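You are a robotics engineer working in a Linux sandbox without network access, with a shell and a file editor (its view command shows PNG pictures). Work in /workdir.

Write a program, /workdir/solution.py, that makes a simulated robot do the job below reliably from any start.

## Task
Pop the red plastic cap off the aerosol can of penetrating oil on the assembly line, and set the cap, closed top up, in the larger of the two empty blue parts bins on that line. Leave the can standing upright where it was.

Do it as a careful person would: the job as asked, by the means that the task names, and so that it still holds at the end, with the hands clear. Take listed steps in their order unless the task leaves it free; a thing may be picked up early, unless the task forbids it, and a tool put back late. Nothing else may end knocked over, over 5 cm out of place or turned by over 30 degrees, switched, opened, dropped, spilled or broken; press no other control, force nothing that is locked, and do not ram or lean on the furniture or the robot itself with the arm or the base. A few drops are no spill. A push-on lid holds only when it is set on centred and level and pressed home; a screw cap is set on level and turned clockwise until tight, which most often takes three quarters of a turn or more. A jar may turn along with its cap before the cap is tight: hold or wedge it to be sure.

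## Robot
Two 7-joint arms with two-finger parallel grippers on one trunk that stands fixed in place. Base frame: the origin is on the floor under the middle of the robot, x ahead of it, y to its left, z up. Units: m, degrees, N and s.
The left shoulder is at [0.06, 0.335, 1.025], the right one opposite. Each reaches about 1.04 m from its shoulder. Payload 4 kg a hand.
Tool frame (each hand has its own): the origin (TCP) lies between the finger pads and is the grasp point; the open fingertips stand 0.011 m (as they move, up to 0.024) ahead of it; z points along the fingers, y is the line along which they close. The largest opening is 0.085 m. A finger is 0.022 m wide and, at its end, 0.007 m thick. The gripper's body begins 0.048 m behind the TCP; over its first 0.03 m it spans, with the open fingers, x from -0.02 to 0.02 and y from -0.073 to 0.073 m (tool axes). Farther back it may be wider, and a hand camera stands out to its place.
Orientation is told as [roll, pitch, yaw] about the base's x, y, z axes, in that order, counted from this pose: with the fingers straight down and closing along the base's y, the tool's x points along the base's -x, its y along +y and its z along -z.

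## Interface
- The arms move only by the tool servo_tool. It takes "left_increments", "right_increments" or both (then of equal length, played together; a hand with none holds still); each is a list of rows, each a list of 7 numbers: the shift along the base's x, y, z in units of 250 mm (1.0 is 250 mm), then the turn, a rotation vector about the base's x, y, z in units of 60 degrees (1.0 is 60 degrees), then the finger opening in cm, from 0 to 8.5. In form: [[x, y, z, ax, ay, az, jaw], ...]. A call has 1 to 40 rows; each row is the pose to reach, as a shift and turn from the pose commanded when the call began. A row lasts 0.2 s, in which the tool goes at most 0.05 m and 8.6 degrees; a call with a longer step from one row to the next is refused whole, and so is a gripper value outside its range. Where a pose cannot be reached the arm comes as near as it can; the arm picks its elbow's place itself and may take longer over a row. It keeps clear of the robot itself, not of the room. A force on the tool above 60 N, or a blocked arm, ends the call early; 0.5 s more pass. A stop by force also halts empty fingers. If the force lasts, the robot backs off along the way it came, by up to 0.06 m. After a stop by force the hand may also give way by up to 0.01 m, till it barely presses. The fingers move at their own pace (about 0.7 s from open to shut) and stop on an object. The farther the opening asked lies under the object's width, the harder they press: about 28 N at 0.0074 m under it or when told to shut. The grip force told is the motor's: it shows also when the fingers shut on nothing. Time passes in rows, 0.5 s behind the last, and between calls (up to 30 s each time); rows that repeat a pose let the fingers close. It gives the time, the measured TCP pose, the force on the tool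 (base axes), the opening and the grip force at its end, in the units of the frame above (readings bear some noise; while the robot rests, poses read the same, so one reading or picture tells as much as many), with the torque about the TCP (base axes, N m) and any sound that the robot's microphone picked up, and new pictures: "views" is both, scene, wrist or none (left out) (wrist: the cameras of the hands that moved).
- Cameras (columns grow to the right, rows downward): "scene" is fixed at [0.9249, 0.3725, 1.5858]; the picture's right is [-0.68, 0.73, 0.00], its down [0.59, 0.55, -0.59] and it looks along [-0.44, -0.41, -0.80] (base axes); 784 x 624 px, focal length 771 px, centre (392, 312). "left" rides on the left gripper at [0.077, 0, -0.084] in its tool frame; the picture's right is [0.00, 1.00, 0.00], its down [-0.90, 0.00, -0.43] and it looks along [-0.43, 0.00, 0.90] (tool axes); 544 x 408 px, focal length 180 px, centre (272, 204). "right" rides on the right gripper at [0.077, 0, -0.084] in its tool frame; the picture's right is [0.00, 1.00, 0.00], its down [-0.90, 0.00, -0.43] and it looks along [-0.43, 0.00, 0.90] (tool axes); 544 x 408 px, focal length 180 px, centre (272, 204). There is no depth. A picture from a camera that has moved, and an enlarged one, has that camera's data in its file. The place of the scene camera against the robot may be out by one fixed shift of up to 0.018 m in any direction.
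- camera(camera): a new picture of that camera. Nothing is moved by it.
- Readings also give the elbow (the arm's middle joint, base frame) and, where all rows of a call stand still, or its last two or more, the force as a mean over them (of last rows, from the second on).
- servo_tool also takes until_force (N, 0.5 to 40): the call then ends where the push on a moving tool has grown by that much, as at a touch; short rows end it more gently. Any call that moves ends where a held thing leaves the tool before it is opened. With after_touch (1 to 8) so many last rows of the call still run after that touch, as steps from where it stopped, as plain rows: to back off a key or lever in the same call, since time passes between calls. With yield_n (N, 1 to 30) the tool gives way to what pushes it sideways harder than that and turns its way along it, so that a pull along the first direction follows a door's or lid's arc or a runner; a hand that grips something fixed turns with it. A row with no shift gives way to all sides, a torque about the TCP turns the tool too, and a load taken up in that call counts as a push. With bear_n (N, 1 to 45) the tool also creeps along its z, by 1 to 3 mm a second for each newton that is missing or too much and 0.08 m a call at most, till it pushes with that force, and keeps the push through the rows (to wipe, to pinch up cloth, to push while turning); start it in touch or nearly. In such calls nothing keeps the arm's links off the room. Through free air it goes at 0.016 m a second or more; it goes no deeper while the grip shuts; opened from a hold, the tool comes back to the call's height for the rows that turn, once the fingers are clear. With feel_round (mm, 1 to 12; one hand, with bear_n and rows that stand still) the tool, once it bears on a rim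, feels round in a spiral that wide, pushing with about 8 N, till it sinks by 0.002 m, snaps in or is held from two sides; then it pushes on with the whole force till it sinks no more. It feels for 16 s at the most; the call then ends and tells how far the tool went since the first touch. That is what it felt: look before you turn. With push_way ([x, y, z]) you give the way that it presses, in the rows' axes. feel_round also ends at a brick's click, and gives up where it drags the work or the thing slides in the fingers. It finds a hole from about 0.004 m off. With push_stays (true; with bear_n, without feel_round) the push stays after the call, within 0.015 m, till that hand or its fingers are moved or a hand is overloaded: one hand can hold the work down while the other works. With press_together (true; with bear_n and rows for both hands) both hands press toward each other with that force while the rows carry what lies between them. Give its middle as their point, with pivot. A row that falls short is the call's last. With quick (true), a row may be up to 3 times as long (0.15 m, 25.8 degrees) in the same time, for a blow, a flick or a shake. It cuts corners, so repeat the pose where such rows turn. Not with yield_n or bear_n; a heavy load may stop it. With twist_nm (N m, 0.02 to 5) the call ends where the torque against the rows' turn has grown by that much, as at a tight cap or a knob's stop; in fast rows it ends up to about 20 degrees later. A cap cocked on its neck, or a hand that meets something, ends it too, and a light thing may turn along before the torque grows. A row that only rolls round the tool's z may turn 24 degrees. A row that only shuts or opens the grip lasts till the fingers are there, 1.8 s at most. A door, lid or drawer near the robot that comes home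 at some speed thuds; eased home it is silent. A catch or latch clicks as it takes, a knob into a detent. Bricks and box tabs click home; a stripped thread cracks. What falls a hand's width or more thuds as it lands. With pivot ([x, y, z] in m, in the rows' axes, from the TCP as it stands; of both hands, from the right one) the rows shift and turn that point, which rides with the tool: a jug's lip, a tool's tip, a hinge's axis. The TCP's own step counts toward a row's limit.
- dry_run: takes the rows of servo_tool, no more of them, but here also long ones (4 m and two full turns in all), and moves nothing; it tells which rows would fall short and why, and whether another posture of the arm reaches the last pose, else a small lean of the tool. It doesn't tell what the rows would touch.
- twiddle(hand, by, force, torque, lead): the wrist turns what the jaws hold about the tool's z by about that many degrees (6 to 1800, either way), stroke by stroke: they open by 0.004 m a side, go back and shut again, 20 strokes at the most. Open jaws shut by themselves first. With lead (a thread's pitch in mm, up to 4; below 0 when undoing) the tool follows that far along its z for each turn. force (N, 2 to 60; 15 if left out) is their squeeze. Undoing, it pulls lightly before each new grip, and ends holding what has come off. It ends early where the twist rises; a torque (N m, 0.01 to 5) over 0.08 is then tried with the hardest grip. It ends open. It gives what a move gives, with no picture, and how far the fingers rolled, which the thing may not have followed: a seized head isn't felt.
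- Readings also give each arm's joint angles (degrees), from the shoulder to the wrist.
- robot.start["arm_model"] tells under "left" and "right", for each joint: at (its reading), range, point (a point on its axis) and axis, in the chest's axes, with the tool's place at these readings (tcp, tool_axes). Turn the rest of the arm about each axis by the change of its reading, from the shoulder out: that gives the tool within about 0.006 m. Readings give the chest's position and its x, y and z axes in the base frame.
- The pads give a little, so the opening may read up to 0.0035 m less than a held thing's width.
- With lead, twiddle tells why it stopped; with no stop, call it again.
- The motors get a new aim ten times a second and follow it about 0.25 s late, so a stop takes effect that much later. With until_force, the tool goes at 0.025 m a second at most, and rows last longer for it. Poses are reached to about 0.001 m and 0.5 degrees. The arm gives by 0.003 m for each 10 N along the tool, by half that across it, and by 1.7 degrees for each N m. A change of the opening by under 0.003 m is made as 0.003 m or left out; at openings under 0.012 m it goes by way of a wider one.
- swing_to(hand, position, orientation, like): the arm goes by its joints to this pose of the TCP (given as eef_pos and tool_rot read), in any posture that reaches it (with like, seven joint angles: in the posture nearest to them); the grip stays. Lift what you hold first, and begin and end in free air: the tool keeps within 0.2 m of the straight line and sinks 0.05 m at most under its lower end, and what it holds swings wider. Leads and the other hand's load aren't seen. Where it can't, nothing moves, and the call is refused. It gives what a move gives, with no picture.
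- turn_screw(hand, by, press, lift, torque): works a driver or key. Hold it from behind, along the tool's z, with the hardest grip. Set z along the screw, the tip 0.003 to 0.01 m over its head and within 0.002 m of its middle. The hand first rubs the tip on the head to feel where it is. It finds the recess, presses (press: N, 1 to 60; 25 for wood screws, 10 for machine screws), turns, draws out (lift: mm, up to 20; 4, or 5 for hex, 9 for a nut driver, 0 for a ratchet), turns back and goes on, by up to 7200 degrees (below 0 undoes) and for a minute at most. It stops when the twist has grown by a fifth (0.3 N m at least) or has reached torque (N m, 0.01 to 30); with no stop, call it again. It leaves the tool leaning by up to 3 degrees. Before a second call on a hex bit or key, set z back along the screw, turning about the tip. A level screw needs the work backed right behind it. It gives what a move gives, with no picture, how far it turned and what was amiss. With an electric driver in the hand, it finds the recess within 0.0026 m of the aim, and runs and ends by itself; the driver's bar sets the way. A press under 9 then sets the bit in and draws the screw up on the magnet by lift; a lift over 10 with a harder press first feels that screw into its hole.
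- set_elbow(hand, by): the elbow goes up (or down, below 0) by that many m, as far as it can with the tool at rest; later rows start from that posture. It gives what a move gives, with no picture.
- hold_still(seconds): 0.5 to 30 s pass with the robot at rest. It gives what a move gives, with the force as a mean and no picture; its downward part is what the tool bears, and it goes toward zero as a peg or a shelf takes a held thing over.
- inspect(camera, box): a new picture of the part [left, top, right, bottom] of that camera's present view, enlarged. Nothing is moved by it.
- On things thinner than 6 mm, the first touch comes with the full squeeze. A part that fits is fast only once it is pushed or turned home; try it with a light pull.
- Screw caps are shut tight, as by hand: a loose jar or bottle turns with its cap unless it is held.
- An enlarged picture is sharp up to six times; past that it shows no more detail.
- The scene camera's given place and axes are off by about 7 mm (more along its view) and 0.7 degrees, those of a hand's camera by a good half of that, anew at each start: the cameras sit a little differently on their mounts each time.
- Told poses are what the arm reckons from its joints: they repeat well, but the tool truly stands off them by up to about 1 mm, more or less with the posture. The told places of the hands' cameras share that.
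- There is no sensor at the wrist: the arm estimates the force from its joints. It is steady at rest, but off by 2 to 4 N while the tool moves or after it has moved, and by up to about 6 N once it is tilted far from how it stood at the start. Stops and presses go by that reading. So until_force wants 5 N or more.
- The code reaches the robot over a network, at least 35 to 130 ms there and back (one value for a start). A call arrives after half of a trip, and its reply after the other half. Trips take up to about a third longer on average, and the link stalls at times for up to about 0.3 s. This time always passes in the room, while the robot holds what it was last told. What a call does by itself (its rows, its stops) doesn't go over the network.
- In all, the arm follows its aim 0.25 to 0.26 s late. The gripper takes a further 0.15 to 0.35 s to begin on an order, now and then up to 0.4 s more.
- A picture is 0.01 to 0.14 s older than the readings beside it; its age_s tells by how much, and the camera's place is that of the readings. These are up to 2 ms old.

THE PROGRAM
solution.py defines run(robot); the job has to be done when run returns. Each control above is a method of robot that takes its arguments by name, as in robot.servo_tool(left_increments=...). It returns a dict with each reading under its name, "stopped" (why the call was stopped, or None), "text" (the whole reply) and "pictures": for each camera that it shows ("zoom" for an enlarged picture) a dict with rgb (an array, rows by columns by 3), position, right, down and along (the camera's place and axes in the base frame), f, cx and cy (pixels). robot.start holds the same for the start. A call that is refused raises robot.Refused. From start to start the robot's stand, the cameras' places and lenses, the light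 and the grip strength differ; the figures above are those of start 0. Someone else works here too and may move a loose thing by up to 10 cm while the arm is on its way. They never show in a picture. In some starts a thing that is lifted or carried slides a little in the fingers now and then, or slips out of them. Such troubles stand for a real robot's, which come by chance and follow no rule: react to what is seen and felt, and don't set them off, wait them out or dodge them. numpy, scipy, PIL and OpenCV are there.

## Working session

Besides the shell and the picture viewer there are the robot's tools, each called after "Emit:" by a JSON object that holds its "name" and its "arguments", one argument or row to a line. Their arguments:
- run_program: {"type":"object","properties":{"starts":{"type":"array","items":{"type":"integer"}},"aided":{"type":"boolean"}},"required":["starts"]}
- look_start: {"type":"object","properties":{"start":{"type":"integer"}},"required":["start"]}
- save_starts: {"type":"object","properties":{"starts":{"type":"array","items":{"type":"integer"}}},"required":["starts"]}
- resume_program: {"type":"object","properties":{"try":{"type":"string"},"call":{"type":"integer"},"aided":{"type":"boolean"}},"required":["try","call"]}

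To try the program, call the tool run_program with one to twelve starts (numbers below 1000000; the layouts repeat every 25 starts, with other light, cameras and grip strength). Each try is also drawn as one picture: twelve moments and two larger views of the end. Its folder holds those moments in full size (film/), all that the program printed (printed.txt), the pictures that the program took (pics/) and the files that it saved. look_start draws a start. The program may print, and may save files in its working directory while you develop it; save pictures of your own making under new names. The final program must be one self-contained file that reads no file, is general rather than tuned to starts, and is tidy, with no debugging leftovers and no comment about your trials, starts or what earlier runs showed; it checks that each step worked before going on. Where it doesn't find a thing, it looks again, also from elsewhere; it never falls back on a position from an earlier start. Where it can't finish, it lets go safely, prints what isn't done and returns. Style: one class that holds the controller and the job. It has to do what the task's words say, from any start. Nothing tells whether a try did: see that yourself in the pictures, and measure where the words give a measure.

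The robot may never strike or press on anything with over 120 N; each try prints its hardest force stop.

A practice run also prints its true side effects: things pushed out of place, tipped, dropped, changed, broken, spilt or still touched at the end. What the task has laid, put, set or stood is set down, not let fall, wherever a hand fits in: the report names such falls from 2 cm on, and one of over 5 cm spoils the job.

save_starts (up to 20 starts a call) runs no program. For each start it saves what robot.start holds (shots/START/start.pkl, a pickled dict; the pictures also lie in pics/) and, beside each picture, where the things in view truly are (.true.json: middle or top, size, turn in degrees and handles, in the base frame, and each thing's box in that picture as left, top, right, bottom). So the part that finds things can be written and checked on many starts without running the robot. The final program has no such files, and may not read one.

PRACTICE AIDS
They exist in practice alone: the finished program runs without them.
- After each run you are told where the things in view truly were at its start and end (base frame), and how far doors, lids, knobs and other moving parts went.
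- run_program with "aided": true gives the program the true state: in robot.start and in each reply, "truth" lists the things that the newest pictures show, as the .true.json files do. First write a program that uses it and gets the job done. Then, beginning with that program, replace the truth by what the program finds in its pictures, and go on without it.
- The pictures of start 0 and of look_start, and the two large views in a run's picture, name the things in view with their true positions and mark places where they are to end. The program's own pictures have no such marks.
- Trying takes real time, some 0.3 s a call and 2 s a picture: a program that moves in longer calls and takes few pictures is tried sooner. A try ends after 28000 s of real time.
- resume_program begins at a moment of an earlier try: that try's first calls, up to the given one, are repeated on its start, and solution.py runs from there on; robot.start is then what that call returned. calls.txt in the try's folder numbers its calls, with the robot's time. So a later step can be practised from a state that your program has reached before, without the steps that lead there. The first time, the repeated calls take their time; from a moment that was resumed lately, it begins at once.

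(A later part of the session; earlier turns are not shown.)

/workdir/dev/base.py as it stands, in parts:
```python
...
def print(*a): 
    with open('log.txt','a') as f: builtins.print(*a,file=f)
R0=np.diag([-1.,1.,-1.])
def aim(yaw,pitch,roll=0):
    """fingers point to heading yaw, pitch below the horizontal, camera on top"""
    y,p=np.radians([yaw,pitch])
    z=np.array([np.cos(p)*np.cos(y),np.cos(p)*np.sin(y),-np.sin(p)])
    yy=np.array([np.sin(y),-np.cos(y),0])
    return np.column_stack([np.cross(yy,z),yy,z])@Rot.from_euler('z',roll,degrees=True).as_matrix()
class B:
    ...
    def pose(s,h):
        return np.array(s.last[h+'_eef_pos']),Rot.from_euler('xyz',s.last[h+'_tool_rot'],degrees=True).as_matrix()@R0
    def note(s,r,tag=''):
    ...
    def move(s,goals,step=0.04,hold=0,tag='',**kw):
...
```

```bash
cd /workdir; cat dev/base.py > solution.py; cat > dev/exp3.py <<'E'
def rpy(R): return Rot.from_matrix(R@R0).as_euler('xyz',degrees=True).tolist()
def run(robot):
    b=B(robot);seen={}
    def shot(cam,name):
        r=robot.camera(camera=cam)
        for t in r['truth']: seen[t['name']+str(t.get('size',[0,0])[1] if 'bin' in t['name'] else '')]=t
        pickle.dump(dict(pic=r['pictures'][cam],truth=r['truth'],state={k:v for k,v in b.last.items() if k!='pictures'}),open(name+'.pkl','wb'))
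        print('>>',name,[(k[:9],seen[k]['centre'],seen[k]['tilt'],seen[k]['yaw']) for k in ('penetrating oil can','lid','parts bin0.24') if k in seen])
    for h,p,R in (('left',[0.64,0.28,1.08],aim(0,45)),('right',[0.64,-0.20,1.08],aim(15,45))):
        b.note(robot.swing_to(hand=h,position=p,orientation=rpy(R),like=[10,15,0,100,0,20,0]),'swing')
    shot('left','a_survey_left');shot('right','a_survey_right')
    get=lambda:np.array(seen['penetrating oil can']['centre'])
    can=get();bin_=can+[0.06,0.319,0]
    RR=aim(38,15);pr=np.array([can[0],can[1],0.83])
    RL=aim(-16,46);pl=np.array([can[0],can[1],0.947])
    b.move({'right':(pr-0.14*RR[:,2],RR),'left':(pl-0.14*RL[:,2],RL)},tag='pre')
    shot('left','b_pre_left');shot('right','b_pre_right')
    can=get();pr[:2]=can[:2]
    b.move({'right':(pr-0.07*RR[:,2],RR)},step=0.02,tag='in')
    shot('right','c_near_right')
    can=get();pr[:2]=can[:2]
    b.move({'right':(pr,RR)},step=0.015,tag='in')
    shot('right','d_at_right')
    b.jaw['right']=0
    b.move({'right':(None,None)},hold=3,tag='grip')
    can=get();pl[:2]=can[:2]
    b.move({'left':(pl-0.06*RL[:,2],RL)},step=0.02,tag='in')
    shot('left','e_near_left')
    b.move({'left':(pl,RL)},step=0.015,tag='in')
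    shot('left','f_at_left')
    b.jaw['left']=0
    r=b.move({'left':(None,None)},hold=3,tag='grip')
    shot('left','g_grip_left')
    def row(az,deg,arm):
        ax=np.array([np.cos(np.radians(az)),np.sin(np.radians(az)),0])
        w=ax*deg; d=Rot.from_rotvec(w,degrees=True).apply([0,0,arm])-[0,0,arm]
        return [*(d/0.25),*(w/60),0]
    r=b.note(robot.servo_tool(left_increments=[[0,0,t*0.008/0.25,0,0,0,0] for t in (.25,.5,.75,1)]),'pull')
    for k in range(4):
        if 'pop' in r['text']: break
        r=b.note(robot.servo_tool(left_increments=[row(164,2*t,0.037) for t in (.33,.66,1,1)]),'rock')
    print('>> popped after',k,'pop' in r['text'])
    if 'pop' not in r['text']: return
    b.move({'left':(pl+[0,0,0.05],RL)},step=0.015,tag='up')
    shot('left','h_up_left')
    RB=aim(4,46)
    b.move({'left':([bin_[0]-0.05,bin_[1]-0.06,0.99],RB)},step=0.025,tag='over')
    shot('left','i_over_left')
    if 'parts bin0.24' in seen: bin_=np.array(seen['parts bin0.24']['centre'])
    b.move({'left':([bin_[0],bin_[1],0.91],RB)},step=0.02,tag='above')
    shot('left','j_above_left')
    b.move({'left':([bin_[0]+0.002,bin_[1],0.835],RB)},step=0.015,tag='low')
    b.move({'left':([bin_[0]+0.002,bin_[1],0.81],RB)},step=0.003,tag='down',until_force=5)
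    print('>> down',b.last['left_eef_pos'],b.last['left_force'],b.last['stopped'])
    shot('left','k_down_left')
    b.jaw['left']=8.5
    b.move({'left':(None,None)},hold=3,tag='open')
    p,_=b.pose('left')
    b.move({'left':(p+[-0.03,0,0.14],RB)},step=0.02,tag='away')
    b.jaw['right']=8.5
    b.move({'right':(None,None)},hold=3,tag='open')
    b.move({'right':(pr-0.14*RR[:,2],RR)},step=0.02,tag='away')
    shot('left','l_end_left');shot('right','l_end_right')
E
cat dev/exp3.py >> solution.py
```

```text
(no output)
```

Emit:
{"name": "run_program", "arguments": {
  "starts": [1,2,3,4,5,7,8,10,11,13,15,31],
  "aided": true
}}

```text
start 1: the program ran to its end; ended at 52 s after 35 calls; force stops 0; side effects: none; picture: runs/015_start1/film.png
truly, at the start (base frame, m): penetrating oil can middle [0.94, 0.09, 0.861], turned 0.0 degrees
truly, at the end (base frame, m): penetrating oil can middle [0.941, 0.09, 0.861], turned -1.0 degrees; parts bin middle [1.0, 0.409, 0.817], turned 0.0 degrees; lid middle [1.003, 0.409, 0.806], turned 16.0 degrees; parts bin middle [1.065, -0.145, 0.81], turned 0.0 degrees; pump body middle [1.218, 0.321, 0.907], turned -93.0 degrees; pump body middle [1.214, 0.571, 0.907], turned -93.0 degrees; pump body middle [1.204, 0.071, 0.907], turned -93.0 degrees
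truly, parts that move: assembly line stop button slides from 0 (shut) to 10 (open) mm: 0 at the start, 0 to 0 on the way, 0 at the end

start 2: the program ran to its end; ended at 55 s after 35 calls; force stops 0; side effects: none; picture: runs/015_start2/film.png
truly, at the start (base frame, m): penetrating oil can middle [0.89, 0.09, 0.861], turned 0.0 degrees; marking machine head middle [0.465, 0.699, 0.972], slid to 0.0 (shut -0.007, open 0.022)
truly, at the end (base frame, m): penetrating oil can middle [0.89, 0.091, 0.861], turned 0.0 degrees; parts bin middle [0.95, 0.409, 0.817], turned 0.0 degrees; lid middle [0.952, 0.408, 0.806], turned 20.0 degrees; parts bin middle [1.015, -0.145, 0.81], turned 0.0 degrees; pump body middle [1.168, 0.321, 0.907], turned -93.0 degrees; pump body middle [1.164, 0.571, 0.907], turned -93.0 degrees; pump body middle [1.154, 0.071, 0.907], turned -93.0 degrees
truly, parts that move: marking machine head slides from -7 (shut) to 22 (open) mm: 0 at the start, 0 to 0 on the way, 0 at the end; assembly line stop button slides from 0 (shut) to 10 (open) mm: 0 at the start, 0 to 0 on the way, 0 at the end

start 3: the program ran to its end; ended at 51 s after 35 calls; force stops 0; side effects: none; picture: runs/015_start3/film.png
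truly, at the start (base frame, m): penetrating oil can middle [0.84, 0.09, 0.861], turned 0.0 degrees
truly, at the end (base frame, m): penetrating oil can middle [0.841, 0.09, 0.861], turned -1.0 degrees; parts bin middle [0.901, 0.409, 0.817], turned 0.0 degrees; lid middle [0.904, 0.41, 0.806], turned 20.0 degrees; parts bin middle [0.965, -0.145, 0.81], turned 0.0 degrees; pump body middle [1.118, 0.321, 0.907], turned -93.0 degrees; pump body middle [1.114, 0.571, 0.907], turned -93.0 degrees; pump body middle [1.104, 0.071, 0.907], turned -93.0 degrees
truly, parts that move: assembly line stop button slides from 0 (shut) to 10 (open) mm: 0 at the start, 0 to 0 on the way, 0 at the end

start 4: the program ran to its end; ended at 52 s after 35 calls; force stops 0; side effects: none; picture: runs/015_start4/film.png
truly, at the start (base frame, m): penetrating oil can middle [0.94, 0.09, 0.861], turned 0.0 degrees
truly, at the end (base frame, m): penetrating oil can middle [0.94, 0.091, 0.861], turned 0.0 degrees; parts bin middle [1.001, 0.409, 0.817], turned 0.0 degrees; lid middle [1.002, 0.409, 0.806], turned 20.0 degrees; parts bin middle [1.065, -0.145, 0.81], turned 0.0 degrees; pump body middle [1.218, 0.321, 0.907], turned -93.0 degrees; pump body middle [1.214, 0.571, 0.907], turned -93.0 degrees; pump body middle [1.204, 0.071, 0.907], turned -93.0 degrees
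truly, parts that move: assembly line stop button slides from 0 (shut) to 10 (open) mm: 0 at the start, 0 to 0 on the way, 0 at the end; marking machine head slides from -7 (shut) to 22 (open) mm: 0 at the start, 0 to 0 on the way, 0 at the end

start 5: the program ran to its end; ended at 50 s after 35 calls; force stops 0; side effects: none; picture: runs/015_start5/film.png
truly, at the start (base frame, m): penetrating oil can middle [0.89, 0.09, 0.861], turned 0.0 degrees
truly, at the end (base frame, m): penetrating oil can middle [0.891, 0.089, 0.861], turned -1.0 degrees; parts bin middle [0.95, 0.409, 0.817], turned 0.0 degrees; lid middle [0.954, 0.409, 0.806], turned 19.0 degrees; parts bin middle [1.015, -0.145, 0.81], turned 0.0 degrees; pump body middle [1.168, 0.321, 0.907], turned -93.0 degrees; pump body middle [1.164, 0.571, 0.907], turned -93.0 degrees; pump body middle [1.154, 0.071, 0.907], turned -93.0 degrees
truly, parts that move: assembly line stop button slides from 0 (shut) to 10 (open) mm: 0 at the start, 0 to 0 on the way, 0 at the end

start 7: the program ran to its end; ended at 36 s after 23 calls; force stops 0; side effects: store lubricant can is still touched; store lubricant can/cap is still touched; picture: runs/015_start7/film.png
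truly, at the start (base frame, m): penetrating oil can middle [0.94, 0.09, 0.861], turned 0.0 degrees
truly, at the end (base frame, m): penetrating oil can middle [0.943, 0.092, 0.863], turned 0.0 degrees; lid middle [0.945, 0.098, 0.935], turned -1.0 degrees; parts bin middle [1.065, -0.145, 0.81], turned 0.0 degrees; pump body middle [1.204, 0.071, 0.907], turned -93.0 degrees; parts bin middle [1.0, 0.409, 0.817], turned 0.0 degrees; pump body middle [1.218, 0.321, 0.907], turned -93.0 degrees; pump casing middle [1.24, -0.18, 0.92], turned -90.0 degrees
truly, parts that move: marking machine head slides from -7 (shut) to 22 (open) mm: 0 at the start, 0 to 0 on the way, 0 at the end; assembly line stop button slides from 0 (shut) to 10 (open) mm: 0 at the start, 0 to 0 on the way, 0 at the end

start 8: the program ran to its end; ended at 39 s after 23 calls; force stops 0; side effects: store lubricant can is still touched; store lubricant can/cap is still touched; picture: runs/015_start8/film.png
truly, at the start (base frame, m): penetrating oil can middle [0.89, 0.09, 0.861], turned 0.0 degrees
truly, at the end (base frame, m): penetrating oil can middle [0.893, 0.093, 0.869], turned 0.0 degrees; lid middle [0.896, 0.099, 0.941], turned 0.0 degrees; parts bin middle [1.015, -0.145, 0.81], turned 0.0 degrees; pump body middle [1.154, 0.071, 0.907], turned -93.0 degrees; parts bin middle [0.95, 0.409, 0.817], turned 0.0 degrees; pump body middle [1.168, 0.321, 0.907], turned -93.0 degrees; pump casing middle [1.19, -0.18, 0.92], turned -90.0 degrees
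truly, parts that move: assembly line stop button slides from 0 (shut) to 10 (open) mm: 0 at the start, 0 to 0 on the way, 0 at the end

start 10: the program ran to its end; ended at 53 s after 35 calls; force stops 0; side effects: none; picture: runs/015_start10/film.png
truly, at the start (base frame, m): penetrating oil can middle [0.94, 0.09, 0.861], turned 0.0 degrees
truly, at the end (base frame, m): penetrating oil can middle [0.94, 0.09, 0.861], turned 0.0 degrees; parts bin middle [1.001, 0.409, 0.817], turned 0.0 degrees; lid middle [1.026, 0.172, 0.803], turned -40.0 degrees; parts bin middle [1.065, -0.145, 0.81], turned 0.0 degrees; pump body middle [1.218, 0.321, 0.907], turned -93.0 degrees; pump body middle [1.214, 0.571, 0.907], turned -93.0 degrees; pump body middle [1.204, 0.071, 0.907], turned -93.0 degrees
truly, parts that move: marking machine head slides from -7 (shut) to 22 (open) mm: 0 at the start, 0 to 0 on the way, 0 at the end; assembly line stop button slides from 0 (shut) to 10 (open) mm: 0 at the start, 0 to 0 on the way, 0 at the end

start 11: the program ran to its end; ended at 53 s after 35 calls; force stops 0; side effects: none; picture: runs/015_start11/film.png
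truly, at the start (base frame, m): penetrating oil can middle [0.89, 0.09, 0.861], turned 0.0 degrees
truly, at the end (base frame, m): penetrating oil can middle [0.89, 0.09, 0.861], turned 0.0 degrees; parts bin middle [0.95, 0.409, 0.817], turned 0.0 degrees; lid middle [0.951, 0.409, 0.806], turned 16.0 degrees; parts bin middle [1.015, -0.145, 0.81], turned 0.0 degrees; pump body middle [1.168, 0.321, 0.907], turned -93.0 degrees; pump body middle [1.164, 0.571, 0.907], turned -93.0 degrees; pump body middle [1.154, 0.071, 0.907], turned -93.0 degrees
truly, parts that move: assembly line stop button slides from 0 (shut) to 10 (open) mm: 0 at the start, 0 to 0 on the way, 0 at the end

start 13: the program ran to its end; ended at 51 s after 35 calls; force stops 0; side effects: none; picture: runs/015_start13/film.png
truly, at the start (base frame, m): penetrating oil can middle [0.89, 0.09, 0.861], turned 0.0 degrees
truly, at the end (base frame, m): penetrating oil can middle [0.89, 0.09, 0.861], turned 0.0 degrees; parts bin middle [0.95, 0.409, 0.817], turned 0.0 degrees; lid middle [0.952, 0.409, 0.806], turned 19.0 degrees; parts bin middle [1.015, -0.145, 0.81], turned 0.0 degrees; pump body middle [1.168, 0.321, 0.907], turned -93.0 degrees; pump body middle [1.164, 0.571, 0.907], turned -93.0 degrees; pump body middle [1.154, 0.071, 0.907], turned -93.0 degrees
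truly, parts that move: assembly line stop button slides from 0 (shut) to 10 (open) mm: 0 at the start, 0 to 0 on the way, 0 at the end

start 15: the program ran to its end; ended at 54 s after 35 calls; force stops 0; side effects: none; picture: runs/015_start15/film.png
truly, at the start (base frame, m): penetrating oil can middle [0.89, 0.09, 0.861], turned 0.0 degrees
truly, at the end (base frame, m): penetrating oil can middle [0.89, 0.089, 0.861], turned 0.0 degrees; parts bin middle [0.95, 0.409, 0.817], turned 0.0 degrees; lid middle [0.953, 0.409, 0.806], turned 19.0 degrees; parts bin middle [1.015, -0.145, 0.81], turned 0.0 degrees; pump body middle [1.168, 0.321, 0.907], turned -93.0 degrees; pump body middle [1.164, 0.571, 0.907], turned -93.0 degrees; pump body middle [1.154, 0.071, 0.907], turned -93.0 degrees
truly, parts that move: assembly line stop button slides from 0 (shut) to 10 (open) mm: 0 at the start, 0 to 0 on the way, 0 at the end

start 31: the program ran to its end; ended at 51 s after 35 calls; force stops 0; side effects: none; picture: runs/015_start31/film.png
truly, at the start (base frame, m): penetrating oil can middle [0.84, 0.09, 0.861], turned 0.0 degrees
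truly, at the end (base frame, m): penetrating oil can middle [0.84, 0.09, 0.861], turned 0.0 degrees; parts bin middle [0.9, 0.409, 0.817], turned 0.0 degrees; lid middle [0.902, 0.408, 0.806], turned 20.0 degrees; parts bin middle [0.965, -0.145, 0.81], turned 0.0 degrees; pump body middle [1.118, 0.321, 0.907], turned -93.0 degrees; pump body middle [1.114, 0.571, 0.907], turned -93.0 degrees; pump body middle [1.104, 0.071, 0.907], turned -93.0 degrees
truly, parts that move: assembly line stop button slides from 0 (shut) to 10 (open) mm: 0 at the start, 0 to 0 on the way, 0 at the end
```

```bash
cd /workdir; n=$(ls runs | tail -1 | cut -c1-3); for d in runs/${n}_*; do echo $d; grep -E '^>> (popped|down|k_|l_end_left)' $d/log.txt | cut -c1-170; grep -o "heard: [a-z ,]*" $d/log.txt | tr '\n' ' '; echo; done
```

```text
runs/015_start1
>> popped after 1 True
>> down [1.002, 0.4099, 0.8206] [0.7, -0.4, 4.0] stopped in row 9 (left hand): the force on the tool changed by as much as was asked; the commanded pose now lies on the r
>> k_down_left [('penetrati', [0.941, 0.09, 0.861], 0, -1.0), ('lid', [1.002, 0.41, 0.806], 0, 16.0), ('parts bin', [1.0, 0.409, 0.817], 0, 0.0)]
>> l_end_left [('penetrati', [0.941, 0.09, 0.861], 0, -1.0), ('lid', [1.003, 0.409, 0.806], 0, 16.0), ('parts bin', [1.0, 0.409, 0.817], 0, 0.0)]
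heard: pop 
runs/015_start10
>> popped after 1 True
>> down [1.0025, 0.4086, 0.8188] [-1.0, -0.2, -0.3] stopped in row 8 (left hand): the force on the tool changed by as much as was asked; the commanded pose now lies on th
>> k_down_left [('penetrati', [0.94, 0.09, 0.861], 0, 0.0), ('lid', [1.026, 0.172, 0.803], 0, -40.0), ('parts bin', [1.001, 0.409, 0.817], 0, 0.0)]
>> l_end_left [('penetrati', [0.94, 0.09, 0.861], 0, 0.0), ('lid', [1.026, 0.172, 0.803], 0, -40.0), ('parts bin', [1.001, 0.409, 0.817], 0, 0.0)]
heard: pop heard: thud 
runs/015_start11
>> popped after 1 True
>> down [0.9527, 0.4091, 0.8206] [1.5, -1.8, 1.8] stopped in row 8 (left hand): the force on the tool changed by as much as was asked; the commanded pose now lies on the 
>> k_down_left [('penetrati', [0.89, 0.09, 0.861], 0, 0.0), ('lid', [0.951, 0.409, 0.807], 1, 16.0), ('parts bin', [0.95, 0.409, 0.817], 0, 0.0)]
>> l_end_left [('penetrati', [0.89, 0.09, 0.861], 0, 0.0), ('lid', [0.951, 0.409, 0.806], 0, 16.0), ('parts bin', [0.95, 0.409, 0.817], 0, 0.0)]
heard: pop 
runs/015_start13
>> popped after 1 True
>> down [0.9519, 0.4086, 0.8197] [-1.2, 0.8, 0.3] stopped in row 9 (left hand): the force on the tool changed by as much as was asked; the commanded pose now lies on the 
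>> k_down_left [('penetrati', [0.89, 0.09, 0.861], 0, 0.0), ('lid', [0.952, 0.409, 0.806], 0, 19.0), ('parts bin', [0.95, 0.409, 0.817], 0, 0.0)]
>> l_end_left [('penetrati', [0.89, 0.09, 0.861], 0, 0.0), ('lid', [0.952, 0.409, 0.806], 0, 19.0), ('parts bin', [0.95, 0.409, 0.817], 0, 0.0)]
heard: pop 
runs/015_start15
>> popped after 1 True
>> down [0.9519, 0.4094, 0.8209] [-0.2, -2.5, 1.5] stopped in row 8 (left hand): the force on the tool changed by as much as was asked; the commanded pose now lies on the
>> k_down_left [('penetrati', [0.89, 0.089, 0.861], 0, 0.0), ('lid', [0.953, 0.409, 0.806], 0, 20.0), ('parts bin', [0.95, 0.409, 0.817], 0, 0.0)]
>> l_end_left [('penetrati', [0.89, 0.089, 0.861], 0, 0.0), ('lid', [0.953, 0.409, 0.806], 0, 19.0), ('parts bin', [0.95, 0.409, 0.817], 0, 0.0)]
heard: pop 
runs/015_start2
>> popped after 1 True
>> down [0.952, 0.4082, 0.8195] [-2.8, -0.3, 0.6] stopped in row 8 (left hand): the force on the tool changed by as much as was asked; the commanded pose now lies on the 
>> k_down_left [('penetrati', [0.89, 0.09, 0.861], 0, 0.0), ('lid', [0.952, 0.408, 0.806], 0, 21.0), ('parts bin', [0.95, 0.409, 0.817], 0, 0.0)]
>> l_end_left [('penetrati', [0.89, 0.091, 0.861], 0, 0.0), ('lid', [0.952, 0.408, 0.806], 0, 20.0), ('parts bin', [0.95, 0.409, 0.817], 0, 0.0)]
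heard: pop 
runs/015_start3
>> popped after 1 True
>> down [0.9025, 0.4087, 0.8198] [-1.1, 1.3, 1.0] stopped in row 9 (left hand): the force on the tool changed by as much as was asked; the commanded pose now lies on the 
>> k_down_left [('penetrati', [0.84, 0.089, 0.861], 0, -1.0), ('lid', [0.904, 0.41, 0.806], 0, 20.0), ('parts bin', [0.901, 0.409, 0.817], 0, 0.0)]
>> l_end_left [('penetrati', [0.841, 0.09, 0.861], 0, -1.0), ('lid', [0.904, 0.41, 0.806], 0, 20.0), ('parts bin', [0.901, 0.409, 0.817], 0, 0.0)]
heard: pop 
runs/015_start31
>> popped after 1 True
>> down [0.9032, 0.4084, 0.8203] [-1.2, -0.2, -1.6] stopped in row 9 (left hand): the force on the tool changed by as much as was asked; the commanded pose now lies on th
>> k_down_left [('penetrati', [0.84, 0.09, 0.861], 0, 0.0), ('lid', [0.903, 0.408, 0.806], 0, 20.0), ('parts bin', [0.9, 0.409, 0.817], 0, 0.0)]
>> l_end_left [('penetrati', [0.84, 0.09, 0.861], 0, 0.0), ('lid', [0.902, 0.408, 0.806], 0, 20.0), ('parts bin', [0.9, 0.409, 0.817], 0, 0.0)]
heard: pop 
runs/015_start4
>> popped after 1 True
>> down [1.002, 0.4091, 0.8196] [-1.4, 1.4, 1.6] stopped in row 8 (left hand): the force on the tool changed by as much as was asked; the commanded pose now lies on the r
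>> k_down_left [('penetrati', [0.94, 0.091, 0.861], 0, 0.0), ('lid', [1.002, 0.409, 0.806], 0, 20.0), ('parts bin', [1.001, 0.409, 0.817], 0, 0.0)]
>> l_end_left [('penetrati', [0.94, 0.091, 0.861], 0, 0.0), ('lid', [1.002, 0.409, 0.806], 0, 20.0), ('parts bin', [1.001, 0.409, 0.817], 0, 0.0)]
heard: pop 
runs/015_start5
>> popped after 1 True
>> down [0.9525, 0.4084, 0.8199] [-1.1, 1.3, 1.5] stopped in row 8 (left hand): the force on the tool changed by as much as was asked; the commanded pose now lies on the 
>> k_down_left [('penetrati', [0.891, 0.089, 0.861], 0, -1.0), ('lid', [0.954, 0.409, 0.806], 0, 19.0), ('parts bin', [0.95, 0.409, 0.817], 0, 0.0)]
>> l_end_left [('penetrati', [0.891, 0.089, 0.861], 0, -1.0), ('lid', [0.954, 0.409, 0.806], 0, 19.0), ('parts bin', [0.95, 0.409, 0.817], 0, 0.0)]
heard: pop 
runs/015_start7
>> popped after 3 False

runs/015_start8
>> popped after 3 False
```

```bash
cd /workdir; ls; ls dev runs; cat dev/base.py; cat dev/exp3.py; cat dev/geo.py
```

```text
dev
pics
runs
sheet.py
sheet_left.png
sheet_right.png
sheet_scene.png
shots
solution.py
start0
dev:
base.py
exp1.py
exp2.py
exp3.py
g.png
geo.py
m.png
mk.sh
mont.py
o.png

runs:
002_start1
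004_start1
005_start1
006_start1
007_start0
007_start1
007_start2
008_start1
008_start10
008_start12
008_start14
008_start25
008_start28
008_start3
008_start31
008_start4
008_start6
008_start7
008_start9
009_start7
010_start7
011_start7
012_start7
013_start7
014_start1
014_start10
014_start12
014_start14
014_start16
014_start18
014_start4
014_start7
015_start1
015_start10
015_start11
015_start13
015_start15
015_start2
015_start3
015_start31
015_start4
015_start5
015_start7
015_start8
import numpy as np, pickle, json
from scipy.spatial.transform import Rotation as Rot
import builtins
def print(*a): 
    with open('log.txt','a') as f: builtins.print(*a,file=f)
R0=np.diag([-1.,1.,-1.])
def aim(yaw,pitch,roll=0):
    """fingers point to heading yaw, pitch below the horizontal, camera on top"""
    y,p=np.radians([yaw,pitch])
    z=np.array([np.cos(p)*np.cos(y),np.cos(p)*np.sin(y),-np.sin(p)])
    yy=np.array([np.sin(y),-np.cos(y),0])
    return np.column_stack([np.cross(yy,z),yy,z])@Rot.from_euler('z',roll,degrees=True).as_matrix()
class B:
    def __init__(s,robot):
        s.r=robot;s.last=dict(robot.start);s.jaw={'left':8.5,'right':8.5};s.n=0
    def pose(s,h):
        return np.array(s.last[h+'_eef_pos']),Rot.from_euler('xyz',s.last[h+'_tool_rot'],degrees=True).as_matrix()@R0
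    def note(s,r,tag=''):
        s.last.update(r)
        L=s.last
        f=lambda h:f"{h[0].upper()} {L[h+'_eef_pos']} {L[h+'_tool_rot']} F{L[h+'_force']} T{L[h+'_wrist_torque']} w{L[h+'_gripper_width']} g{L[h+'_grip_force']} q{L[h+'_joint angles']}"
        extra=[l for l in r['text'].split('\n') if not l.startswith(('chest','pictures','left','right','clock'))]
        print(f"[{tag}] t={L['clock']} stop={r['stopped']} {extra}\n     {f('left')}\n     {f('right')}")
        for t in r.get('truth') or []:
            if t['name'] in('lid','penetrating oil can'): print('       ',t['name'],t['centre'],t['tilt'],t['yaw'],t['size'])
        return r
    def move(s,goals,step=0.04,hold=0,tag='',**kw):
        n=1;plan={}
        for h,(p,R) in goals.items():
            p0,Ra=s.pose(h)
            d=np.zeros(3) if p is None else np.array(p)-p0
            w=np.zeros(3) if R is None else Rot.from_matrix(R@Ra.T).as_rotvec(degrees=True)
            plan[h]=d,w;n=max(n,int(np.ceil(np.linalg.norm(d)/step)),int(np.ceil(np.linalg.norm(w)/8)))
        a={h+'_increments':[[*(d*t/0.25),*(w*t/60),s.jaw[h]] for t in list(np.arange(1,n+1)/n)+[1]*hold] for h,(d,w) in plan.items()}
        a={k:np.array(v).tolist() for k,v in a.items()}
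        return s.note(s.r.servo_tool(**a,**kw),tag)
    def shot(s,cam,name):
        r=s.r.camera(camera=cam);p=r['pictures'][cam]
        pickle.dump(dict(pic=p,state={k:v for k,v in s.last.items() if k!='pictures'}),open(name+'.pkl','wb'))
        return p
    def unfold(s):
        yaw=lambda a:Rot.from_euler('z',a,degrees=True).as_matrix()@R0
        s.move({'left':([0.48,0.28,1.12],yaw(90)),'right':([0.48,-0.24,1.12],yaw(-90))},tag='u1')
        s.move({'left':([0.62,0.28,1.08],aim(0,45)),'right':([0.62,-0.20,1.08],aim(15,45))},tag='u2')
def rpy(R): return Rot.from_matrix(R@R0).as_euler('xyz',degrees=True).tolist()
def run(robot):
    b=B(robot);seen={}
    def shot(cam,name):
        r=robot.camera(camera=cam)
        for t in r['truth']: seen[t['name']+str(t.get('size',[0,0])[1] if 'bin' in t['name'] else '')]=t
        pickle.dump(dict(pic=r['pictures'][cam],truth=r['truth'],state={k:v for k,v in b.last.items() if k!='pictures'}),open(name+'.pkl','wb'))
        print('>>',name,[(k[:9],seen[k]['centre'],seen[k]['tilt'],seen[k]['yaw']) for k in ('penetrating oil can','lid','parts bin0.24') if k in seen])
    for h,p,R in (('left',[0.64,0.28,1.08],aim(0,45)),('right',[0.64,-0.20,1.08],aim(15,45))):
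        b.note(robot.swing_to(hand=h,position=p,orientation=rpy(R),like=[10,15,0,100,0,20,0]),'swing')
    shot('left','a_survey_left');shot('right','a_survey_right')
    get=lambda:np.array(seen['penetrating oil can']['centre'])
    can=get();bin_=can+[0.06,0.319,0]
    RR=aim(38,15);pr=np.array([can[0],can[1],0.83])
    RL=aim(-16,46);pl=np.array([can[0],can[1],0.947])
    b.move({'right':(pr-0.14*RR[:,2],RR),'left':(pl-0.14*RL[:,2],RL)},tag='pre')
    shot('left','b_pre_left');shot('right','b_pre_right')
    can=get();pr[:2]=can[:2]
    b.move({'right':(pr-0.07*RR[:,2],RR)},step=0.02,tag='in')
    shot('right','c_near_right')
    can=get();pr[:2]=can[:2]
    b.move({'right':(pr,RR)},step=0.015,tag='in')
    shot('right','d_at_right')
    b.jaw['right']=0
    b.move({'right':(None,None)},hold=3,tag='grip')
    can=get();pl[:2]=can[:2]
    b.move({'left':(pl-0.06*RL[:,2],RL)},step=0.02,tag='in')
    shot('left','e_near_left')
    b.move({'left':(pl,RL)},step=0.015,tag='in')
    shot('left','f_at_left')
    b.jaw['left']=0
    r=b.move({'left':(None,None)},hold=3,tag='grip')
    shot('left','g_grip_left')
    def row(az,deg,arm):
        ax=np.array([np.cos(np.radians(az)),np.sin(np.radians(az)),0])
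        w=ax*deg; d=Rot.from_rotvec(w,degrees=True).apply([0,0,arm])-[0,0,arm]
        return [*(d/0.25),*(w/60),0]
    r=b.note(robot.servo_tool(left_increments=[[0,0,t*0.008/0.25,0,0,0,0] for t in (.25,.5,.75,1)]),'pull')
    for k in range(4):
        if 'pop' in r['text']: break
        r=b.note(robot.servo_tool(left_increments=[row(164,2*t,0.037) for t in (.33,.66,1,1)]),'rock')
    print('>> popped after',k,'pop' in r['text'])
    if 'pop' not in r['text']: return
    b.move({'left':(pl+[0,0,0.05],RL)},step=0.015,tag='up')
    shot('left','h_up_left')
    RB=aim(4,46)
    b.move({'left':([bin_[0]-0.05,bin_[1]-0.06,0.99],RB)},step=0.025,tag='over')
    shot('left','i_over_left')
    if 'parts bin0.24' in seen: bin_=np.array(seen['parts bin0.24']['centre'])
    b.move({'left':([bin_[0],bin_[1],0.91],RB)},step=0.02,tag='above')
    shot('left','j_above_left')
    b.move({'left':([bin_[0]+0.002,bin_[1],0.835],RB)},step=0.015,tag='low')
    b.move({'left':([bin_[0]+0.002,bin_[1],0.81],RB)},step=0.003,tag='down',until_force=5)
    print('>> down',b.last['left_eef_pos'],b.last['left_force'],b.last['stopped'])
    shot('left','k_down_left')
    b.jaw['left']=8.5
    b.move({'left':(None,None)},hold=3,tag='open')
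    p,_=b.pose('left')
    b.move({'left':(p+[-0.03,0,0.14],RB)},step=0.02,tag='away')
    b.jaw['right']=8.5
    b.move({'right':(None,None)},hold=3,tag='open')
    b.move({'right':(pr-0.14*RR[:,2],RR)},step=0.02,tag='away')
    shot('left','l_end_left');shot('right','l_end_right')
import pickle,json,numpy as np,cv2
from PIL import Image,ImageDraw
def load(s): return pickle.load(open(f'/workdir/shots/{s}/start.pkl','rb'))
def canx(s):
    for c in ['scene','left','right']:
        for t in json.load(open(f'/workdir/shots/{s}/pics/000_{c}.true.json'))['things']:
            if 'can' in t['name']: return t['centre'][0]
def pic(path):
    p=json.load(open(path.replace('.png','.json')))
    for k in ('position','right','down','along'): p[k]=np.array(p[k])
    p['rgb']=np.array(Image.open(path).convert('RGB'));return p
def proj(p,X):
    d=np.asarray(X)-p['position'];z=d@p['along']
    return np.stack([p['cx']+p['f']*(d@p['right'])/z,p['cy']+p['f']*(d@p['down'])/z],-1)
def ray(p,u,v):
    d=p['along']+p['right']*(u-p['cx'])/p['f']+p['down']*(v-p['cy'])/p['f'];return d/np.linalg.norm(d)
def onz(p,u,v,z):
    d=ray(p,u,v);return p['position']+d*(z-p['position'][2])/d[2]
def tri(obs):
    A=np.zeros((3,3));b=np.zeros(3)
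    for p,u,v in obs:
        d=ray(p,u,v);M=np.eye(3)-np.outer(d,d);A+=M;b+=M@p['position']
    return np.linalg.solve(A,b)
def ortho(p,z,x0=0.6,x1=1.25,y0=-0.6,y1=0.7,res=0.001,grid=True):
    xs=np.arange(x1,x0,-res);ys=np.arange(y1,y0,-res)
    X,Y=np.meshgrid(xs,ys,indexing='ij')
    uv=proj(p,np.stack([X,Y,np.full_like(X,z)],-1)).astype(np.float32)-0.5
    im=cv2.remap(p['rgb'],uv[...,0],uv[...,1],cv2.INTER_LINEAR)
    if grid:
        for x in np.arange(np.ceil(x0*10)/10,x1,0.1):
            r=int((x1-x)/res);cv2.line(im,(0,r),(im.shape[1],r),(0,160,0),1);cv2.putText(im,f'{x:.1f}',(2,r-2),0,0.45,(255,0,255),1)
        for y in np.arange(np.ceil(y0*10)/10,y1,0.1):
            c=int((y1-y)/res);cv2.line(im,(c,0),(c,im.shape[0]),(0,160,0),1);cv2.putText(im,f'{y:.1f}',(c+2,12),0,0.45,(255,0,255),1)
    return im
```

```bash
cd /workdir; cat runs/015_start7/log.txt | cut -c1-260 | head -70; cat runs/015_start7/calls.txt | head -60
```

```text
[swing] t=8.8 stop=None []
     L [0.6393, 0.2797, 1.0802] [0.0, 45.2, -180.0] F[-0.7, -3.1, -0.7] T[0.09, 0.03, 0.45] w0.0851 g0.1 q[21.6, 11.1, 16.6, 105.6, 4.8, 18.8, -10.5]
     R [0.3664, -0.085, 1.1494] [0.0, 0.0, 0.0] F[0.0, 0.1, 0.7] T[0.02, 0.04, 0.02] w0.0851 g0.1 q[38.5, 10.8, 0.0, 75.4, 0.0, 93.8, 141.5]
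        penetrating oil can [0.94, 0.09, 0.861] 0 0.0 [0.066, 0.066, 0.162]
        lid [0.94, 0.09, 0.933] 0 0.0 [0.066, 0.066, 0.046]
[swing] t=16.4 stop=None []
     L [0.6394, 0.2798, 1.0803] [0.0, 45.2, -180.0] F[-1.2, -2.3, -0.4] T[0.0, 0.02, 0.36] w0.0851 g0.0 q[21.6, 11.1, 16.6, 105.6, 4.8, 18.8, -10.5]
     R [0.6397, -0.1997, 1.0799] [0.0, 44.8, -164.8] F[0.2, -0.6, -0.5] T[0.15, 0.08, 0.12] w0.0851 g0.0 q[7.0, 12.9, -5.0, 102.7, -4.6, 19.7, 7.6]
        penetrating oil can [0.94, 0.09, 0.861] 0 0.0 [0.066, 0.066, 0.162]
        lid [0.94, 0.09, 0.933] 0 0.0 [0.066, 0.066, 0.046]
>> a_survey_left [('penetrati', [0.94, 0.09, 0.861], 0, 0.0), ('lid', [0.94, 0.09, 0.933], 0, 0.0)]
>> a_survey_right [('penetrati', [0.94, 0.09, 0.861], 0, 0.0), ('lid', [0.94, 0.09, 0.933], 0, 0.0)]
[pre] t=19.1 stop=None []
     L [0.8474, 0.1171, 1.0477] [-0.1, 43.6, 164.1] F[-0.9, -1.3, -1.3] T[-0.13, 0.0, 0.35] w0.0851 g0.0 q[14.6, 44.1, -0.3, 56.1, -0.7, 36.2, 1.5]
     R [0.8338, 0.0057, 0.8654] [0.1, 75.1, -142.2] F[1.1, -1.9, -1.5] T[0.23, 0.0, 0.26] w0.0851 g0.1 q[-3.2, 71.8, -36.5, 79.9, 25.7, -31.5, 19.2]
        penetrating oil can [0.94, 0.09, 0.861] 0 0.0 [0.066, 0.066, 0.162]
        lid [0.94, 0.09, 0.933] 0 0.0 [0.066, 0.066, 0.046]
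>> b_pre_left [('penetrati', [0.94, 0.09, 0.861], 0, 0.0), ('lid', [0.94, 0.09, 0.933], 0, 0.0), ('parts bin', [1.0, 0.409, 0.817], 0, 0.0)]
>> b_pre_right [('penetrati', [0.94, 0.09, 0.861], 0, 0.0), ('lid', [0.94, 0.09, 0.933], 0, 0.0), ('parts bin', [1.0, 0.409, 0.817], 0, 0.0)]
[in] t=20.7 stop=None []
     L [0.847, 0.1171, 1.0479] [-0.1, 43.7, 164.1] F[-0.3, -1.6, -0.8] T[-0.06, 0.07, 0.35] w0.0851 g0.0 q[14.6, 44.0, -0.4, 56.4, -0.7, 36.0, 1.5]
     R [0.8865, 0.0495, 0.8489] [0.0, 75.2, -141.7] F[1.1, -2.0, -1.0] T[-0.01, 0.29, 0.17] w0.0851 g0.0 q[2.0, 79.3, -39.2, 61.8, 31.2, -21.8, 15.7]
        penetrating oil can [0.94, 0.09, 0.861] 0 0.0 [0.066, 0.066, 0.162]
        lid [0.94, 0.09, 0.933] 0 0.0 [0.066, 0.066, 0.046]
>> c_near_right [('penetrati', [0.94, 0.09, 0.861], 0, 0.0), ('lid', [0.94, 0.09, 0.933], 0, 0.0), ('parts bin', [1.0, 0.409, 0.817], 0, 0.0)]
[in] t=22.4 stop=None []
     L [0.847, 0.1171, 1.0479] [-0.1, 43.7, 164.1] F[-0.4, -1.4, -1.0] T[-0.1, 0.07, 0.32] w0.0851 g0.0 q[14.6, 44.0, -0.4, 56.4, -0.7, 36.0, 1.5]
     R [0.9402, 0.0898, 0.8293] [0.1, 75.0, -142.1] F[1.6, -1.4, 0.5] T[-0.09, 0.17, 0.09] w0.0851 g0.0 q[7.7, 91.2, -53.6, 36.9, 50.1, -7.0, 9.7]
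        penetrating oil can [0.94, 0.09, 0.861] 0 0.0 [0.066, 0.066, 0.162]
        lid [0.94, 0.09, 0.933] 0 0.0 [0.066, 0.066, 0.046]
>> d_at_right [('penetrati', [0.94, 0.09, 0.861], 0, 0.0), ('lid', [0.94, 0.09, 0.933], 0, 0.0), ('parts bin', [1.0, 0.409, 0.817], 0, 0.0)]
[grip] t=24.4 stop=None []
     L [0.847, 0.1172, 1.0477] [-0.1, 43.7, 164.1] F[-0.5, -1.5, -0.9] T[-0.07, 0.07, 0.34] w0.0851 g0.0 q[14.6, 44.0, -0.4, 56.3, -0.7, 36.0, 1.5]
     R [0.9399, 0.0899, 0.8305] [0.1, 75.1, -142.1] F[2.2, -1.1, 0.2] T[-0.15, 0.1, 0.03] w0.0655 g43.7 q[7.7, 91.1, -53.6, 37.0, 50.0, -7.1, 9.7]
        penetrating oil can [0.941, 0.09, 0.861] 0 0.0 [0.066, 0.066, 0.162]
        lid [0.941, 0.09, 0.933] 0 0.0 [0.066, 0.066, 0.046]
[in] t=25.8 stop=None []
     L [0.9003, 0.1009, 0.9904] [0.3, 43.9, 163.9] F[-1.3, -1.0, 0.6] T[0.06, 0.09, 0.18] w0.0851 g0.0 q[14.4, 55.4, -0.8, 43.9, -1.2, 36.8, 2.3]
     R [0.9399, 0.09, 0.8305] [0.1, 75.1, -142.1] F[0.8, -2.0, -0.1] T[0.04, 0.12, -0.03] w0.0655 g43.2 q[7.7, 91.1, -53.5, 37.0, 50.0, -7.1, 9.7]
        penetrating oil can [0.941, 0.09, 0.861] 0 0.0 [0.066, 0.066, 0.162]
        lid [0.941, 0.09, 0.933] 0 0.0 [0.066, 0.066, 0.046]
>> e_near_left [('penetrati', [0.941, 0.09, 0.861], 0, 0.0), ('lid', [0.941, 0.09, 0.933], 0, 0.0), ('parts bin', [1.0, 0.409, 0.817], 0, 0.0)]
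[in] t=27.3 stop=None []
     L [0.9394, 0.09, 0.9475] [-0.2, 44.1, 164.0] F[-1.1, -1.6, 0.1] T[0.02, 0.08, 0.31] w0.0851 g0.0 q[15.1, 65.6, 0.4, 29.5, -1.1, 40.7, 1.3]
     R [0.9399, 0.0899, 0.8305] [0.1, 75.1, -142.1] F[1.8, -1.4, -0.1] T[-0.07, 0.15, 0.01] w0.0655 g43.0 q[7.7, 91.1, -53.6, 37.0, 50.0, -7.1, 9.7]
        penetrating oil can [0.941, 0.09, 0.861] 0 0.0 [0.066, 0.066, 0.162]
        lid [0.941, 0.09, 0.933] 0 0.0 [0.066, 0.066, 0.046]
>> f_at_left [('penetrati', [0.941, 0.09, 0.861], 0, 0.0), ('lid', [0.941, 0.09, 0.933], 0, 0.0), ('parts bin', [1.0, 0.409, 0.817], 0, 0.0)]
[grip] t=29.4 stop=None []
     L [0.9392, 0.0897, 0.9468] [0.0, 43.9, 164.1] F[-2.0, -2.2, 0.1] T[-0.07, 0.24, 0.24] w0.0651 g43.4 q[15.0, 65.8, 0.2, 29.2, -1.2, 41.1, 1.5]
     R [0.9401, 0.0901, 0.8306] [-0.1, 74.9, -142.2] F[1.9, -1.1, 0.1] T[-0.02, 0.2, -0.06] w0.0655 g43.5 q[7.7, 91.0, -53.5, 36.9, 50.0, -6.8, 9.6]
        penetrating oil can [0.941, 0.09, 0.861] 0 -1.0 [0.066, 0.066, 0.162]
        lid [0.941, 0.09, 0.933] 0 -1.0 [0.066, 0.066, 0.046]
>> g_grip_left [('penetrati', [0.941, 0.09, 0.861], 0, -1.0), ('lid', [0.941, 0.09, 0.933], 0, -1.0), ('parts bin', [1.0, 0.409, 0.817], 0, 0.0)]
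[pull] t=30.8 stop=None []
     L [0.9395, 0.0901, 0.948] [0.0, 43.8, 164.1] F[-0.7, -1.4, -5.5] T[-0.3, 0.09, 0.13] w0.0651 g43.7 q[15.0, 65.9, 0.2, 28.6, -1.2, 41.7, 1.5]
     R [0.9403, 0.0904, 0.8316] [-0.2, 74.8, -142.3] F[1.6, -0.7, 1.8] T[0.02, 0.28, -0.05] w0.0655 g44.0 q[7.8, 90.9, -53.5, 36.9, 49.9, -6.6, 9.6]
        penetrating oil can [0.941, 0.09, 0.862] 0 0.0 [0.066, 0.066, 0.162]
        lid [0.941, 0.09, 0.934] 0 0.0 [0.066, 0.066, 0.046]
[rock] t=32.2 stop=None []
     L [0.9401, 0.0919, 0.9474] [1.5, 43.8, 165.1] F[0.8, -3.2, -7.3] T[0.47, -0.23, 0.32] w0.0651 g43.4 q[14.3, 66.0, -0.8, 28.6, -1.9, 41.6, 2.1]
     R [0.9404, 0.0901, 0.8309] [1.8, 74.6, -140.4] F[-1.4, -0.5, 3.1] T[-0.66, 0.13, -0.05] w0.0655 g44.0 q[7.9, 90.7, -52.9, 36.8, 49.6, -6.4, 9.7]
        penetrating oil can [0.941, 0.091, 0.861] 1 -1.0 [0.066, 0.066, 0.162]
        lid [0.942, 0.092, 0.934] 1 -1.0 [0.066, 0.066, 0.046]
[rock] t=33.6 stop=None []
     L [0.9411, 0.0937, 0.948] [3.1, 43.8, 166.2] F[3.2, -1.4, -5.1] T[0.68, -0.23, 0.04] w0.0651 g43.5 q[13.6, 66.1, -1.6, 28.4, -2.6, 41.7, 2.7]
     R [0.9405, 0.0895, 0.8314] [4.0, 74.5, -138.2] F[-2.4, -2.5, 4.0] T[-0.47, -0.01, 0.33] w0.0655 g43.8 q[8.0, 90.4, -52.2, 36.9, 49.2, -6.6, 9.9]
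        penetrating oil can [0.942, 0.091, 0.862] 2 -1.0 [0.066, 0.066, 0.162]
        lid [0.943, 0.093, 0.934] 2 -1.0 [0.066, 0.066, 0.046]
[rock] t=35.0 stop=None []
1 8.8 s swing_to
2 16.4 s swing_to
3 16.5 s camera
4 16.6 s camera
5 19.1 s servo_tool
6 19.2 s camera
7 19.3 s camera
8 20.7 s servo_tool
9 20.8 s camera
10 22.4 s servo_tool
11 22.4 s camera
12 24.4 s servo_tool
13 25.8 s servo_tool
14 25.9 s camera
15 27.3 s servo_tool
16 27.4 s camera
17 29.4 s servo_tool
18 29.4 s camera
19 30.8 s servo_tool
20 32.2 s servo_tool
21 33.6 s servo_tool
22 35.0 s servo_tool
23 36.4 s servo_tool
```

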